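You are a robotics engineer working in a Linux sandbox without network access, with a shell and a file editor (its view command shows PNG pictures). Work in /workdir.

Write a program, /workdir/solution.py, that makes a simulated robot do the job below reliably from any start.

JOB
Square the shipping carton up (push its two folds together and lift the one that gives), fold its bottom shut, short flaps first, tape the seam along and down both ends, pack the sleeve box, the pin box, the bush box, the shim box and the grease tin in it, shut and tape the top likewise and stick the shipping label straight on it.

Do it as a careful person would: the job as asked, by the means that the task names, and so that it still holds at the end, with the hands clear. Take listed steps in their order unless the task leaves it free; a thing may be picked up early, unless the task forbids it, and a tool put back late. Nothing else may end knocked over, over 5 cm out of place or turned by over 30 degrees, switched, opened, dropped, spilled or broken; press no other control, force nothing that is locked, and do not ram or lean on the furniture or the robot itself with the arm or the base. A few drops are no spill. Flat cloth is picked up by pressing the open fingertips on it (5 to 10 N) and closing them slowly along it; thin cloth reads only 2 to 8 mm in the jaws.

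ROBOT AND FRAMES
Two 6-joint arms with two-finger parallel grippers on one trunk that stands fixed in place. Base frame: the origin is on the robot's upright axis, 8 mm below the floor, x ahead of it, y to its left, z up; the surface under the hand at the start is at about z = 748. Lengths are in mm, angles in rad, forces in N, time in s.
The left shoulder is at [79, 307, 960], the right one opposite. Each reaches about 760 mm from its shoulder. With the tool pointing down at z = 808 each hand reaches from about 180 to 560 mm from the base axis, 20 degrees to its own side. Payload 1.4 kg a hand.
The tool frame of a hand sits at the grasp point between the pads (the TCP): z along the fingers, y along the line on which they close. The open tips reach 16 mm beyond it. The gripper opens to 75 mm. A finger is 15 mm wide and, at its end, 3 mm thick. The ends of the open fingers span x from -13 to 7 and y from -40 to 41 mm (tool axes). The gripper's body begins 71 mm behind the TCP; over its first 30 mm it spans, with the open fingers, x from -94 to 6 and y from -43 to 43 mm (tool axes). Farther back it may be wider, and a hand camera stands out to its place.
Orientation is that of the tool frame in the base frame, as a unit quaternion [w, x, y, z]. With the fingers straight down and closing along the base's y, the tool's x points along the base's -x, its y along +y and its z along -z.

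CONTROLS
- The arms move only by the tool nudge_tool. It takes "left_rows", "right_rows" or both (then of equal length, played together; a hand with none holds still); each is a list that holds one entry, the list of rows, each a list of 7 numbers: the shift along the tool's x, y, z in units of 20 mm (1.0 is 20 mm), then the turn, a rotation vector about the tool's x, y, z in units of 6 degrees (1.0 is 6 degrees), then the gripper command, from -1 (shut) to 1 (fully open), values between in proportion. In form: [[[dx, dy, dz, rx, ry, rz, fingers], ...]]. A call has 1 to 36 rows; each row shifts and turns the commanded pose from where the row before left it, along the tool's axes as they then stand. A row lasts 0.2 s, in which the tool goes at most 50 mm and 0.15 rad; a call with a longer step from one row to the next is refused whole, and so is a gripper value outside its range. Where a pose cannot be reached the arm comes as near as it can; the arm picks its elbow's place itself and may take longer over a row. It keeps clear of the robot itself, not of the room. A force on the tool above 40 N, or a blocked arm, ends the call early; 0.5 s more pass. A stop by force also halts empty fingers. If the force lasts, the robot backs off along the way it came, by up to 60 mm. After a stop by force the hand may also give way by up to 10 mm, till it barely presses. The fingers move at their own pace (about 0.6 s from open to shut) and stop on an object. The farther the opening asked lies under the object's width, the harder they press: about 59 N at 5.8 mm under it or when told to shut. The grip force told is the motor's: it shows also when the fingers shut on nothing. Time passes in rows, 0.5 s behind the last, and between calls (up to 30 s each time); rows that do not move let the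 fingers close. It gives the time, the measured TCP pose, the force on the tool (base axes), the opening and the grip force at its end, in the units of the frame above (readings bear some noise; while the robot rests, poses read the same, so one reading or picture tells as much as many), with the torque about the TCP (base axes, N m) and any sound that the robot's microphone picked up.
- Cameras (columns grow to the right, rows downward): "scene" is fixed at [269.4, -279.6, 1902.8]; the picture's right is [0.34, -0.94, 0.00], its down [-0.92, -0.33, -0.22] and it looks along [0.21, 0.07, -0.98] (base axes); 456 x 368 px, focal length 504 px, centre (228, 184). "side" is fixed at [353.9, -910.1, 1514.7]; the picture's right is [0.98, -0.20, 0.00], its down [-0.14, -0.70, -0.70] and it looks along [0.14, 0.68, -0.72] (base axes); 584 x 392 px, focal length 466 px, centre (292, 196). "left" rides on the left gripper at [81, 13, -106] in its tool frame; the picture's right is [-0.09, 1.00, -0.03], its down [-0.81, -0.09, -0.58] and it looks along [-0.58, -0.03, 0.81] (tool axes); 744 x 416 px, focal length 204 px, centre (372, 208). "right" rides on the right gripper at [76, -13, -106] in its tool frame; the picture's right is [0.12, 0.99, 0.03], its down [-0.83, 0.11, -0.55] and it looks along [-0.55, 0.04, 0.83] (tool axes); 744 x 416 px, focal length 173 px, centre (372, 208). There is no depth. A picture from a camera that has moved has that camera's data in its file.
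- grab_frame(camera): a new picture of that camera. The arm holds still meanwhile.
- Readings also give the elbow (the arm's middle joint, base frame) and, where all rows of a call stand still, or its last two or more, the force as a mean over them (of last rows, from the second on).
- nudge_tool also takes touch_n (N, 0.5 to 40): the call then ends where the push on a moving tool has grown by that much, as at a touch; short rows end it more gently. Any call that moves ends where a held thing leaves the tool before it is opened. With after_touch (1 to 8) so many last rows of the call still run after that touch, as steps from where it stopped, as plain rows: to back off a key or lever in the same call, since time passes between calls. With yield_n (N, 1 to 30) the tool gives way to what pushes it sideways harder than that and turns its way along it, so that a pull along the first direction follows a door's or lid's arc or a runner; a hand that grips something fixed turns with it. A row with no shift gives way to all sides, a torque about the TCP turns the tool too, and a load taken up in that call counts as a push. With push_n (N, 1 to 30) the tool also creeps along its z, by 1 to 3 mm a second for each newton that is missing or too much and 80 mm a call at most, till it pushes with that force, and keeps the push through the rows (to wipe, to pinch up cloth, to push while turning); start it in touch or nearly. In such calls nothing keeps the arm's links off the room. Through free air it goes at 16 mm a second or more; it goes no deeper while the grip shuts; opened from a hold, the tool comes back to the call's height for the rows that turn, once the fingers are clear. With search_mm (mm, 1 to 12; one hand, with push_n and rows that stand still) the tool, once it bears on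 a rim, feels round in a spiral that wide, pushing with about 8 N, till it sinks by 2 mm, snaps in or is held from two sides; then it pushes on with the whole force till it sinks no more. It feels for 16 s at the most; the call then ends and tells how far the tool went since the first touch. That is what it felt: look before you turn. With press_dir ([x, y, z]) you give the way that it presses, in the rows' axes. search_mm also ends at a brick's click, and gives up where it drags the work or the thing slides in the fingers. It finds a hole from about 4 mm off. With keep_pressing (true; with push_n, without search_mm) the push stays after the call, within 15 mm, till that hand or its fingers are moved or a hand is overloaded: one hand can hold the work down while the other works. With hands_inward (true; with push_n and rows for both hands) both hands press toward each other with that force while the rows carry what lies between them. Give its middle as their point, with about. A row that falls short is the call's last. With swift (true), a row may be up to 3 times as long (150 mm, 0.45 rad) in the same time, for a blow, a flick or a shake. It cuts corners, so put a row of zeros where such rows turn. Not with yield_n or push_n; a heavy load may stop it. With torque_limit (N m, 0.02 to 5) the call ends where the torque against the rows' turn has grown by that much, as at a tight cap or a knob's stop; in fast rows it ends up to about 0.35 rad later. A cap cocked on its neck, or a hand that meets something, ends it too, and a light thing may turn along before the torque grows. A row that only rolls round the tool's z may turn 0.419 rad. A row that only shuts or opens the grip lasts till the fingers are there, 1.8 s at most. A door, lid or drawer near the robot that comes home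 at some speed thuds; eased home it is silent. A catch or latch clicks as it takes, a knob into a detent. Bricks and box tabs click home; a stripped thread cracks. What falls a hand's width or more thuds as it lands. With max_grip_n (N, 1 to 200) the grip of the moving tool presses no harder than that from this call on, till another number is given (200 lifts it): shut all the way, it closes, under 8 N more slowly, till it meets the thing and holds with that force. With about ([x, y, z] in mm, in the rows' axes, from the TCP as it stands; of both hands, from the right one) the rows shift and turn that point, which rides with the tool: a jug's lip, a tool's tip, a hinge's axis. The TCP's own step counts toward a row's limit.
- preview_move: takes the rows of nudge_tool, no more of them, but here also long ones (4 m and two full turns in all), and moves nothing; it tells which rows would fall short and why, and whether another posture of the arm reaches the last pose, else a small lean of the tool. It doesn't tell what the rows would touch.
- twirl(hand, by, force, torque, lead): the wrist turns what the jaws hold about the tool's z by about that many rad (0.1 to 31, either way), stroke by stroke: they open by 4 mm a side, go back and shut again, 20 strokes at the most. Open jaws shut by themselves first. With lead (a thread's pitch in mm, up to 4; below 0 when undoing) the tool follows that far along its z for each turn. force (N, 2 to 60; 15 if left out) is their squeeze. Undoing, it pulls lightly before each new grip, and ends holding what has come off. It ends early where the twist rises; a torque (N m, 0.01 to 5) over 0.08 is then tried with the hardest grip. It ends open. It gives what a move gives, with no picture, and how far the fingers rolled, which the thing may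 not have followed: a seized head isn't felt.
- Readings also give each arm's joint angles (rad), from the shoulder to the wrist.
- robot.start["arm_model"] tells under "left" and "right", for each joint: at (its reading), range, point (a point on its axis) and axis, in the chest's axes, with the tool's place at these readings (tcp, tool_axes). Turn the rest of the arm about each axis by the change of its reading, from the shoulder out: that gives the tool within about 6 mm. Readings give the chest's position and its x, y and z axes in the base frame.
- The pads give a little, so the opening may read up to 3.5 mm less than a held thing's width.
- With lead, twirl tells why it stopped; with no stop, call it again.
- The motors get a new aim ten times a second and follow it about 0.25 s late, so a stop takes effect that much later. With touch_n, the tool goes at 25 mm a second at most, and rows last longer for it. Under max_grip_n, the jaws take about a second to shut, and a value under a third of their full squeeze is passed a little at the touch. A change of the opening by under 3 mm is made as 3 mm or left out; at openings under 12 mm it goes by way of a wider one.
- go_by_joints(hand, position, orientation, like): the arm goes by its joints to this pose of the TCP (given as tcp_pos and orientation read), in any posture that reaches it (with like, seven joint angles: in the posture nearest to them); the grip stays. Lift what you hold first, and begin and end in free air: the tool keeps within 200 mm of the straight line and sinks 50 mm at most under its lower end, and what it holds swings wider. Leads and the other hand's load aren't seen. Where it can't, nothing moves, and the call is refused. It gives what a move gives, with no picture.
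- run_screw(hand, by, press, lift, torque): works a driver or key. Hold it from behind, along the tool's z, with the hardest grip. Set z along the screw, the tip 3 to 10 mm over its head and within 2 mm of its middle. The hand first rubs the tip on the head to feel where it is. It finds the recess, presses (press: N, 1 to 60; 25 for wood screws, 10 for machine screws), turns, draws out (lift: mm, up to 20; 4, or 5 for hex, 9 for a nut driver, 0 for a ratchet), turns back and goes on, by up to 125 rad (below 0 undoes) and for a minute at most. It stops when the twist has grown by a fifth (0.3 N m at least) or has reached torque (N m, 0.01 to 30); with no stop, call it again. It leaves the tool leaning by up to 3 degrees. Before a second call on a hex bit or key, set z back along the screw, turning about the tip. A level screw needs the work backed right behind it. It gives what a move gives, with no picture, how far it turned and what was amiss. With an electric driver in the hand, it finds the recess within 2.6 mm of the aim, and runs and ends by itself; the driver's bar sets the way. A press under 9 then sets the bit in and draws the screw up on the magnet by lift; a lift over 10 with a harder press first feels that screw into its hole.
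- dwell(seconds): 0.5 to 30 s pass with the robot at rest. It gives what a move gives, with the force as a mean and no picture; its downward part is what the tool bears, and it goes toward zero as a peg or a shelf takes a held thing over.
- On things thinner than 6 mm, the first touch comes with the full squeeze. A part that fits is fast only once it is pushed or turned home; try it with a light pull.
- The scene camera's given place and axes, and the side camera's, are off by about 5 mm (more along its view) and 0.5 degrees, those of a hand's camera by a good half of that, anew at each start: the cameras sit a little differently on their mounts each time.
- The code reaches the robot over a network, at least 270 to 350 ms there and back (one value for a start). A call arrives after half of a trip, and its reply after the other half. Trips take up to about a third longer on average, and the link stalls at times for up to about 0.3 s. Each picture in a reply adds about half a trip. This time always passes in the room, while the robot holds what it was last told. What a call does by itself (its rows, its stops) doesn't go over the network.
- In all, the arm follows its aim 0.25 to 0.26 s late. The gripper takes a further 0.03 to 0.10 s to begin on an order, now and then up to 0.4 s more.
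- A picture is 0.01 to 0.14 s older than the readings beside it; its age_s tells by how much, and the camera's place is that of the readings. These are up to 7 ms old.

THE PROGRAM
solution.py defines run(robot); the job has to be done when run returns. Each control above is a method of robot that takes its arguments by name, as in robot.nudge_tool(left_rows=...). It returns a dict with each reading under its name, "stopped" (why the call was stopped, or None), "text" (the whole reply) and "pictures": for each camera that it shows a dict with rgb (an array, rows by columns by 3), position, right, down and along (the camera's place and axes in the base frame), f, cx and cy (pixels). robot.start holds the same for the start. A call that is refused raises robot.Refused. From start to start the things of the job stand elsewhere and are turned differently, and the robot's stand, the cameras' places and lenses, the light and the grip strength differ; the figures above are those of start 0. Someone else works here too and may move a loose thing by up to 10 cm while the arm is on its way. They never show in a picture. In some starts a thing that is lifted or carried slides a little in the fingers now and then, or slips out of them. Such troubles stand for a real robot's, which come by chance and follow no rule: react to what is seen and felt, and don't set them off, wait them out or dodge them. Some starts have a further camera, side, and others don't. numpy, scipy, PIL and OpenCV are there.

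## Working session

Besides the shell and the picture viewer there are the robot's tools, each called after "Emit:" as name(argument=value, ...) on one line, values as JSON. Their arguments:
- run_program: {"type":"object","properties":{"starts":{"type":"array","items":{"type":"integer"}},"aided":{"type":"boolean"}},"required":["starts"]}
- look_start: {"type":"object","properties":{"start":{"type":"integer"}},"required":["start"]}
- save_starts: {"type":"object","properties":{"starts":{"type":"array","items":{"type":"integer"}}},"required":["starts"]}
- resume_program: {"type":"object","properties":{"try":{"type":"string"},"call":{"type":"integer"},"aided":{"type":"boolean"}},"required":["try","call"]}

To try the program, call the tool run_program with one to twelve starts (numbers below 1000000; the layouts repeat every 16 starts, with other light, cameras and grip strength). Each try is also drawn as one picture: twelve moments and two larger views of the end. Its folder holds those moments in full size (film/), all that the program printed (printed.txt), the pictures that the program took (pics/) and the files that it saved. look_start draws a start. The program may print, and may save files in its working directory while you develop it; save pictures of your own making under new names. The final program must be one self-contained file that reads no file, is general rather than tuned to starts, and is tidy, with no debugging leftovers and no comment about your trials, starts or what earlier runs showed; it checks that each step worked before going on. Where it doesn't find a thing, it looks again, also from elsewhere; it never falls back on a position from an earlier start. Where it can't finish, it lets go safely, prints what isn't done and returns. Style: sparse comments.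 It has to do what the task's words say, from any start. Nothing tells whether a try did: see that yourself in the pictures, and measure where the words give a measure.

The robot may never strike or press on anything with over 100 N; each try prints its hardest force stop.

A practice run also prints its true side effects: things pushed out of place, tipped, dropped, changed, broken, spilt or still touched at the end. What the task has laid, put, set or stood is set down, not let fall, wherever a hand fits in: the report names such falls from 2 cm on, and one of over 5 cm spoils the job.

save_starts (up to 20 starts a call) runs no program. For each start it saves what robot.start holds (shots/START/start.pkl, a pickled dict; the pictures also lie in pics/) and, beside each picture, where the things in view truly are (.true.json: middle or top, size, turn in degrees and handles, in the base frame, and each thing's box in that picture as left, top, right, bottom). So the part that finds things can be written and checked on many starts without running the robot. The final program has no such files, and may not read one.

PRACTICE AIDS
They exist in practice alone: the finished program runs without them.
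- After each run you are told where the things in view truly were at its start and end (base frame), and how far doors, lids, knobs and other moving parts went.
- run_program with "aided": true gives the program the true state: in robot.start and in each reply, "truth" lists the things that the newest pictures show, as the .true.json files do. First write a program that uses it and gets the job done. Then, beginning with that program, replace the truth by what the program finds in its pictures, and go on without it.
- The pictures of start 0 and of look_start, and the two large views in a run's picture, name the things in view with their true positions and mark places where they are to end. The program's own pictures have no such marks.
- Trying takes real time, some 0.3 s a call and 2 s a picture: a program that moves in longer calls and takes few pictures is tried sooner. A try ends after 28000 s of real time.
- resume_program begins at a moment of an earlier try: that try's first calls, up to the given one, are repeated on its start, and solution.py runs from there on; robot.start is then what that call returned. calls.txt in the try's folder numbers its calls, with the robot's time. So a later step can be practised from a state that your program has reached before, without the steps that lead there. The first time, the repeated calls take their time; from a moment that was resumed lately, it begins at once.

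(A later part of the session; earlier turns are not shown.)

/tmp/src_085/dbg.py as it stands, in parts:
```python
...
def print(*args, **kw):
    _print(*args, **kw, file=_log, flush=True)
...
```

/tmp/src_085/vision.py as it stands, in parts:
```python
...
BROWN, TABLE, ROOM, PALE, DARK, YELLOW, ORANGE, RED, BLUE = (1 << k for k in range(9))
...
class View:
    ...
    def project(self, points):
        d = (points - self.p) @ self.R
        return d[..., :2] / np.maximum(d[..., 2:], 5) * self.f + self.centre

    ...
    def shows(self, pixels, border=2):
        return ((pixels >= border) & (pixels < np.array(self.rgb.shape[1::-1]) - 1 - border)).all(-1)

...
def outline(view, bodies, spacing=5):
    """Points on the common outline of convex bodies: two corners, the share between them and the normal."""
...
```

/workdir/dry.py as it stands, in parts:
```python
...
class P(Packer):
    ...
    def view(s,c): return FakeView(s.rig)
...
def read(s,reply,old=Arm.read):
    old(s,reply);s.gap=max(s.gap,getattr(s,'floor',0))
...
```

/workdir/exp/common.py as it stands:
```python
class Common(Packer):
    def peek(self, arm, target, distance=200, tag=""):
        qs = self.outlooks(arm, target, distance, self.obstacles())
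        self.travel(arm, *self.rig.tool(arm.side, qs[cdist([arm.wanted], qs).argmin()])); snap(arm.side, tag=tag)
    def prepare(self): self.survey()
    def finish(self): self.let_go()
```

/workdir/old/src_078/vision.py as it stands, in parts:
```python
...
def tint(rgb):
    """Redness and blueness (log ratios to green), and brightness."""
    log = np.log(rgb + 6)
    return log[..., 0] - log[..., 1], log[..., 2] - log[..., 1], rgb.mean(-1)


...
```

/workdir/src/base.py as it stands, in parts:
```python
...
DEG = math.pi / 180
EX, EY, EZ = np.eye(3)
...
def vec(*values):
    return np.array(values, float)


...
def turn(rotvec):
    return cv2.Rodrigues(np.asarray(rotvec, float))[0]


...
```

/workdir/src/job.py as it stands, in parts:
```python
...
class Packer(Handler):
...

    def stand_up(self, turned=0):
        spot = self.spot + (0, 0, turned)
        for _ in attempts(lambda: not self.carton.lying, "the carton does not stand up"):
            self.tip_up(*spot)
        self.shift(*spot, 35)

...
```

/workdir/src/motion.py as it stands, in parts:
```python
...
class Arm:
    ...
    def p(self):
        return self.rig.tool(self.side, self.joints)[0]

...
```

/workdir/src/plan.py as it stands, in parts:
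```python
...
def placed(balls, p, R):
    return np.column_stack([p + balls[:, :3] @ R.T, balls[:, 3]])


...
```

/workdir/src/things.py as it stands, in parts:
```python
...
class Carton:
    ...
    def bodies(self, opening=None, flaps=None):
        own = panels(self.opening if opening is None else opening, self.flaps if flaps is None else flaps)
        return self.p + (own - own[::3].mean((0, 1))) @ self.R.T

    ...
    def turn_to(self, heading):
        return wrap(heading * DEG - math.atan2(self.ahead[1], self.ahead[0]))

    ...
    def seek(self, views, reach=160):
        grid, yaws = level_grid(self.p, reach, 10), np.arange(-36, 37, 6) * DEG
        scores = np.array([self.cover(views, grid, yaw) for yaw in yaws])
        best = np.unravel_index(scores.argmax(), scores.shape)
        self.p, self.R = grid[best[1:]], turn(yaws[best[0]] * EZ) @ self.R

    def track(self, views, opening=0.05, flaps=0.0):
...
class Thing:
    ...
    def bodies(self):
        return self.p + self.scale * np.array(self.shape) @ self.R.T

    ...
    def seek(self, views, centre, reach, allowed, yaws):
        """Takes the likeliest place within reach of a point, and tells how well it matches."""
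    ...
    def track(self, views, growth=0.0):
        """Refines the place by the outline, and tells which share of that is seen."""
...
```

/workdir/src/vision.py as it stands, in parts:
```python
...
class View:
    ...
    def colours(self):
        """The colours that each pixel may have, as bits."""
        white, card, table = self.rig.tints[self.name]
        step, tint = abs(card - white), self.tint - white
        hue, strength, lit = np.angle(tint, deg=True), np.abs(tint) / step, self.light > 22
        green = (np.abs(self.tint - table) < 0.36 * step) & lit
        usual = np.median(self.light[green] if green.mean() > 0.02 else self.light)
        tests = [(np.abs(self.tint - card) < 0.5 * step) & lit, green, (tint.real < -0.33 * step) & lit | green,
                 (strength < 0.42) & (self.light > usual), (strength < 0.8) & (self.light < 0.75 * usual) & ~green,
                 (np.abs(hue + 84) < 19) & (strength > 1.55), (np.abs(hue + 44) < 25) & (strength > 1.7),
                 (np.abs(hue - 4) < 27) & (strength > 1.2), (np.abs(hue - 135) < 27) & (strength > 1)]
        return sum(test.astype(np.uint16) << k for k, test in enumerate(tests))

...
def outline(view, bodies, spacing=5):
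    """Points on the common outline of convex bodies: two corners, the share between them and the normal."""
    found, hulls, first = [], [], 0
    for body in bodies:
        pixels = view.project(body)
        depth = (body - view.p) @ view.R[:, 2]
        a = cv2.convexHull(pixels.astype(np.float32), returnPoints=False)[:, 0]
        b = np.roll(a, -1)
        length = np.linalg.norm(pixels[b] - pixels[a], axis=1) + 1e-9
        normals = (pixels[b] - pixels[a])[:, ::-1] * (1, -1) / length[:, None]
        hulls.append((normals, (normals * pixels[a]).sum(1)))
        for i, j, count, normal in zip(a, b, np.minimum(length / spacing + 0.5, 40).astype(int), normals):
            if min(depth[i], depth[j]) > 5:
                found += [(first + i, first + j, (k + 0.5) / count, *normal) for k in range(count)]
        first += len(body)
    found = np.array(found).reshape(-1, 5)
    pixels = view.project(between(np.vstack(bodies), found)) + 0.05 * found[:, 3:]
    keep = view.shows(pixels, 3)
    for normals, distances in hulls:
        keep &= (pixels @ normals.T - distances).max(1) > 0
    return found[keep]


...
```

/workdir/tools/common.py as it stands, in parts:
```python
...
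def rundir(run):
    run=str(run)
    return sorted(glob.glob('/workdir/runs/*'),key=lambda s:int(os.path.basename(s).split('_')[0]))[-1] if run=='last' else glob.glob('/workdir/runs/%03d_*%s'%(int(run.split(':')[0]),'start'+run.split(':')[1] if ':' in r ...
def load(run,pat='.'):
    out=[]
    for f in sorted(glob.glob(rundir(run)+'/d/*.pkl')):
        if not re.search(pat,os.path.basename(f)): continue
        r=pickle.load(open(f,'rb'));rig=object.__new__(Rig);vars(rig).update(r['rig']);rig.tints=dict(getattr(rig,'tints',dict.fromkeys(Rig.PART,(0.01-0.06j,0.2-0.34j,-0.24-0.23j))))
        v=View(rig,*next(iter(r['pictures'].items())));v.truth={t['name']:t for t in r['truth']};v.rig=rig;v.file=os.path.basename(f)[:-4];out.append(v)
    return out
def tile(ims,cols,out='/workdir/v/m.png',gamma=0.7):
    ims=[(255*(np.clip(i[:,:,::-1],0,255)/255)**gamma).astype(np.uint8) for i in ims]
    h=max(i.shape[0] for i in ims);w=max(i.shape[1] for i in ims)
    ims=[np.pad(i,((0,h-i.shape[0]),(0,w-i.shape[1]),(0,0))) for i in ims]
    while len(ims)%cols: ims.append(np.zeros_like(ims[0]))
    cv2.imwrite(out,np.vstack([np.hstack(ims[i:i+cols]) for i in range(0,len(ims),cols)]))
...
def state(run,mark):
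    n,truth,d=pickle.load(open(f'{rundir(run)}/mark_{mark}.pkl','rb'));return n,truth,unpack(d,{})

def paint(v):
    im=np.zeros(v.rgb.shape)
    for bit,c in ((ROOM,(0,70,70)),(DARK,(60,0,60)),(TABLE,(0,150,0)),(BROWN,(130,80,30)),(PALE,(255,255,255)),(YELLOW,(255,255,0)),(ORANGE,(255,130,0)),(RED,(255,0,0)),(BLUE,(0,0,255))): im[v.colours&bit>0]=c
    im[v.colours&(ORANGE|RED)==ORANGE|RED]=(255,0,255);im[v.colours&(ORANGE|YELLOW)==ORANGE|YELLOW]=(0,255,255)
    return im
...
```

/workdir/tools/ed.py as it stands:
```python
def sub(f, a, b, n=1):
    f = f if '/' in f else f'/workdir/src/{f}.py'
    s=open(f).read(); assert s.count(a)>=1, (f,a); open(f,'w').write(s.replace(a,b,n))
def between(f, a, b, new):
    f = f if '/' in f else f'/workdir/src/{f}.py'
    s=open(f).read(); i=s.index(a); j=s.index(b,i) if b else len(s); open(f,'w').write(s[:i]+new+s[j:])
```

```bash
cd /workdir && cat > /tmp/w.py <<'E'
exec(open('/workdir/tools/common.py').read())
n,T,J=state('90:35','turn_over')
vs=load('90:35','0369|0371')
c=copy.copy(J.carton);c.p=vec(413,-178,797);c.R=turn(6*DEG*EZ)@c.R
print(c.track(vs,0.1,0.1),c.p,c.opening/DEG,c.flaps/DEG,[copy.copy(c).track([v]) for v in vs],J.rig.tints)
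ims=[]
for v in vs:
    for im in (v.rgb.copy(),paint(v)):
        m=outline(v,list(c.bodies()))
        for x in v.project(between(np.vstack(c.bodies()),m)): cv2.circle(im,tuple(np.round(x).astype(int)),1,(0,100,255),-1)
        ims.append(im[::-1,::-1][120:,200:560])
tile([cv2.resize(i,None,fx=1.4,fy=1.4) for i in ims],2)
E
python3 /tmp/w.py
```

```text
0.5366098294884654 [ 415.4 -179.3  797. ] 87.97666478879866 [[90.5 90.  93.6 90. ]
 [ 0.5  1.6  0.6  1. ]] [np.float64(0.5575221238938053), np.float64(0.51440329218107)] {'left': ((-0.01669764518737793-0.032506465911865234j), (0.183699369430542-0.30398106575012207j), (-0.27654027938842773-0.16109848022460938j)), 'right': ((-0.04472827911376953-0.03758430480957031j), (0.1650700569152832-0.32280445098876953j), (-0.305605411529541-0.15315628051757812j)), 'scene': ((0.01-0.06j), (0.2-0.34j), (-0.24-0.23j))}
```

View /workdir/v/m.png

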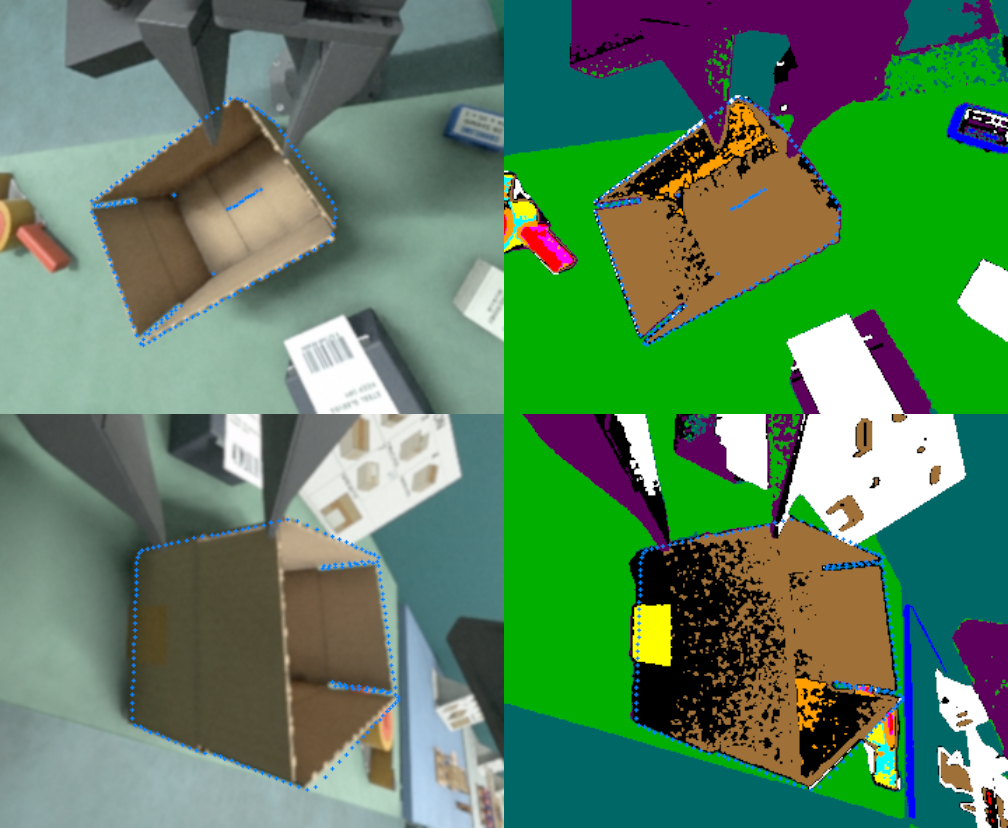

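```bash
cd /workdir && cat > tools/rewatch.py <<'E'
#!/usr/bin/env python3
exec(open('/workdir/tools/common.py').read())
cases=[]
for f in sorted(glob.glob('/workdir/runs/*/mark_*.pkl')):
    d=f.split('/')[3];m=f.split('mark_')[1][:-4]
    if int(d[:3])>=84 and m in('square','stand_up','turn_over'): cases.append((d.replace('_start',':'),m,None))
cases+=[('90:35','turn_over','0369|0371'),('90:35','turn_over','0387|0389')]
out=[]
for r,m,pat in cases:
    n,T,J=state(r,m)
    fs=[os.path.basename(f)[:4] for f in sorted(glob.glob(rundir(r)+'/d/*.pkl')) if int(os.path.basename(f)[:4])<=n][-2:]
    vs=load(r,pat or '|'.join(fs));c=copy.copy(J.carton)
    if pat: c.seek(vs)
    p0=c.p;a=c.track(vs,0.1,0.1)
    w=c.placed(*c.p[:2],-c.turn_to(0)/DEG,J.rig.table,90 if c.lying else -90);w.seek(vs);b=w.track(vs,0.1,0.1)
    out.append(f"{r[4:]}{m[:2]} {a:.2f}/{b:.2f}/{np.linalg.norm(c.p-p0):.0f}")
print(*out,sep='  ')
E
chmod +x tools/rewatch.py; export OMP_NUM_THREADS=1; tools/rewatch.py; python3 - <<'E'
exec(open('/workdir/tools/common.py').read())
v=load('90:35','0371')[0];w,c,t=v.rig.tints['left'];T=v.tint[::-1,::-1][120:,200:560];L=v.light[::-1,::-1][120:,200:560]
for x,y in ((145,160),(160,290),(230,250),(320,300),(110,200),(125,200)):
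    x,y=int(x/1.4),int(y/1.4);z=T[y-2:y+3,x-2:x+3].mean()-w
    print(np.linalg.solve([[(c-w).real,(t-w).real],[(c-w).imag,(t-w).imag]],[z.real,z.imag]).round(2).tolist(),L[y,x].round())
print(np.median(v.light[v.colours&TABLE>0]))
exec(open('/workdir/tools/ed.py').read())
sub('vision','''        tests = [(np.abs(self.tint - card) < 0.5 * step) & lit, green,''','''        shaded = np.minimum(np.abs(self.tint - card - 0.6 * (table - white)), np.abs(tint - 1.55 * (card - white)))
        brown = (np.abs(self.tint - card) < 0.5 * step) | (shaded < 0.4 * step) & (self.light < 0.8 * usual)
        tests = [brown & lit, green,''')
E
tools/rewatch.py
```

```text
24sq 0.69/0.07/1  24st 0.75/0.16/0  29sq 0.62/0.04/0  29st 0.68/0.03/1  40sq 0.74/0.12/0  40st 0.74/0.27/0  40tu 0.80/0.64/0  32sq 0.73/0.08/0  32st 0.70/0.08/0  34sq 0.58/0.28/0  34st 0.79/0.02/0  34tu 0.68/0.66/1  33sq 0.61/0.01/1  33st 0.71/0.08/0  33tu 0.56/0.51/1  35sq 0.73/0.24/1  35st 0.77/0.06/0  37sq 0.65/0.14/1  37st 0.70/0.10/0  37tu 0.59/0.57/1  35tu 0.72/0.25/1  5tu 0.55/0.53/4  5tu 0.60/0.58/3
[1.13, 0.84] 29.0
[1.16, 0.78] 38.0
[1.15, 0.63] 42.0
[1.66, 0.01] 51.0
[-0.02, 0.94] 66.0
[0.2, 0.87] 47.0
66.730705
24sq 0.69/0.07/1  24st 0.74/0.11/0  29sq 0.63/0.05/0  29st 0.65/0.06/0  40sq 0.73/0.09/0  40st 0.73/0.27/0  40tu 0.81/0.53/0  32sq 0.73/0.07/0  32st 0.72/0.08/0  34sq 0.77/0.26/0  34st 0.77/0.02/0  34tu 0.73/0.61/1  33sq 0.62/0.01/0  33st 0.70/0.08/0  33tu 0.53/0.45/1  35sq 0.76/0.24/1  35st 0.75/0.04/0  37sq 0.68/0.16/1  37st 0.72/0.10/1  37tu 0.62/0.59/1  35tu 0.74/0.57/1  5tu 0.63/0.51/5  5tu 0.57/0.51/2
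```

```bash
cd /workdir && export OMP_NUM_THREADS=1; python3 - <<'E'
exec(open('/workdir/tools/ed.py').read())
sub('vision','''np.abs(self.tint - card - 0.6 * (table - white)), np.abs(tint - 1.55 * (card - white)))''','''np.abs(tint - 1.15 * (card - white) - 0.7 * (table - white)), np.abs(tint - 1.55 * (card - white)))''')
sub('vision','''    pixels = view.project(between(np.vstack(bodies), found)) + 0.05 * found[:, 3:]
    keep = view.shows(pixels, 3)
    for normals, distances in hulls:
        keep &= (pixels @ normals.T - distances).max(1) > 0
''','''    pixels = view.project(between(np.vstack(bodies), found)) + vec(0.05, 5)[:, None, None] * found[:, 3:]
    keep = view.shows(pixels[0], 3)
    for normals, distances in hulls:
        keep &= (pixels @ normals.T - distances).max(2).min(0) > 0
''')
E
tools/rewatch.py; sed -i "s/state('90:35','turn_over')/state('88:33','turn_over')/; s/vs=load('90:35','0369|0371')/vs=[v for v in load('88:33') if int(v.file[:4])<=n][-2:]/; s/;c.p=vec(413.*//" /tmp/w.py; python3 /tmp/w.py | head -2 | cut -c1-200
```

```text
24sq 0.81/0.08/1  24st 0.83/0.23/0  29sq 0.67/0.07/0  29st 0.76/0.07/0  40sq 0.84/0.12/1  40st 0.82/0.23/0  40tu 0.81/0.55/1  32sq 0.80/0.08/0  32st 0.72/0.19/0  34sq 0.81/0.31/2  34st 0.80/0.02/0  34tu 0.81/0.63/1  33sq 0.72/0.01/0  33st 0.85/0.13/0  33tu 0.65/0.49/1  35sq 0.78/0.28/1  35st 0.82/0.06/0  37sq 0.71/0.17/0  37st 0.83/0.13/1  37tu 0.74/0.57/1  35tu 0.66/0.60/1  5tu 0.81/0.57/5  5tu 0.73/0.43/2
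0.6451612903225806 [ 406.1 -179.5  789.8] 87.62749285348754 [[91.  90.  89.7 90. ]
 [ 1.8  0.4  0.7  1. ]] [np.float64(0.686456400742115), np.float64(0.6698564593301436)] {'left': ((-0.01190328598022461-0.04248762130737305j), (0.1645970344543457-0.4765465259552002j), (-0.33402323722
```

View /workdir/v/m.png

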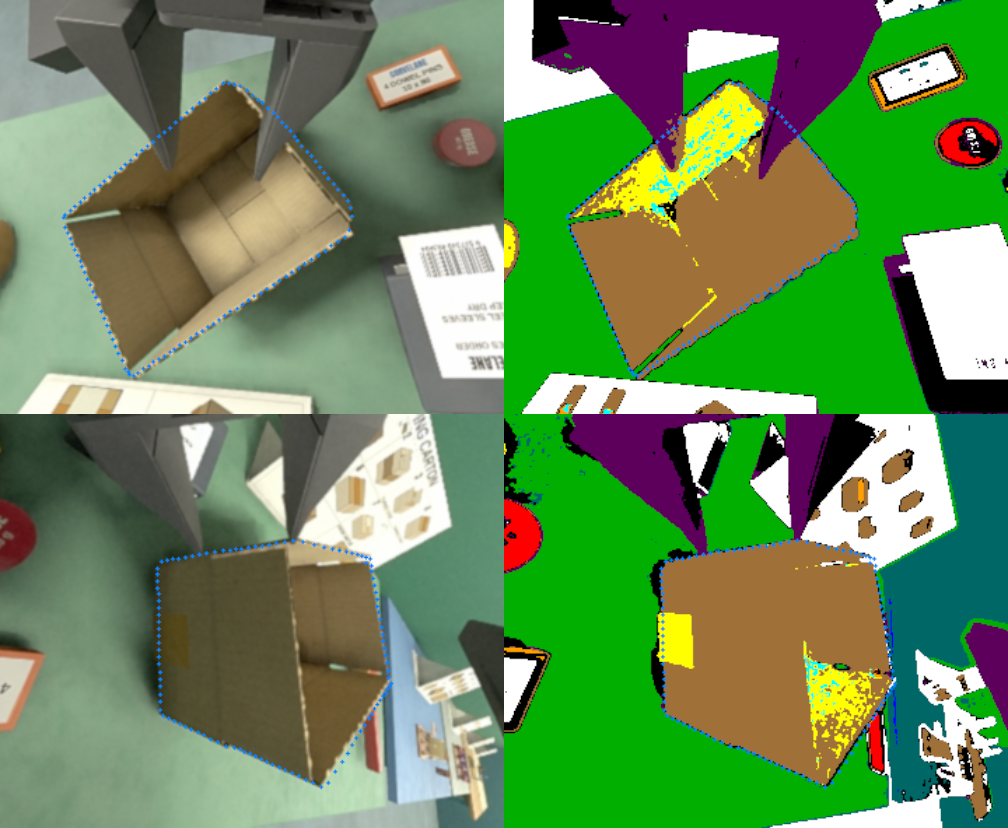

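```bash
cd /workdir && ls && wc -l src/*.py
```

```text
__pycache__
build.py
dry.py
dryall
exp
film.py
lg
ls_
mont.py
old
pics
replay.py
runs
shots
solution.py
src
start0
tools
tx
v
   128 src/base.py
   117 src/dbg.py
   224 src/handle.py
   633 src/job.py
    14 src/main.py
   208 src/motion.py
   232 src/plan.py
   158 src/sight.py
   281 src/things.py
   258 src/vision.py
  2253 total
```

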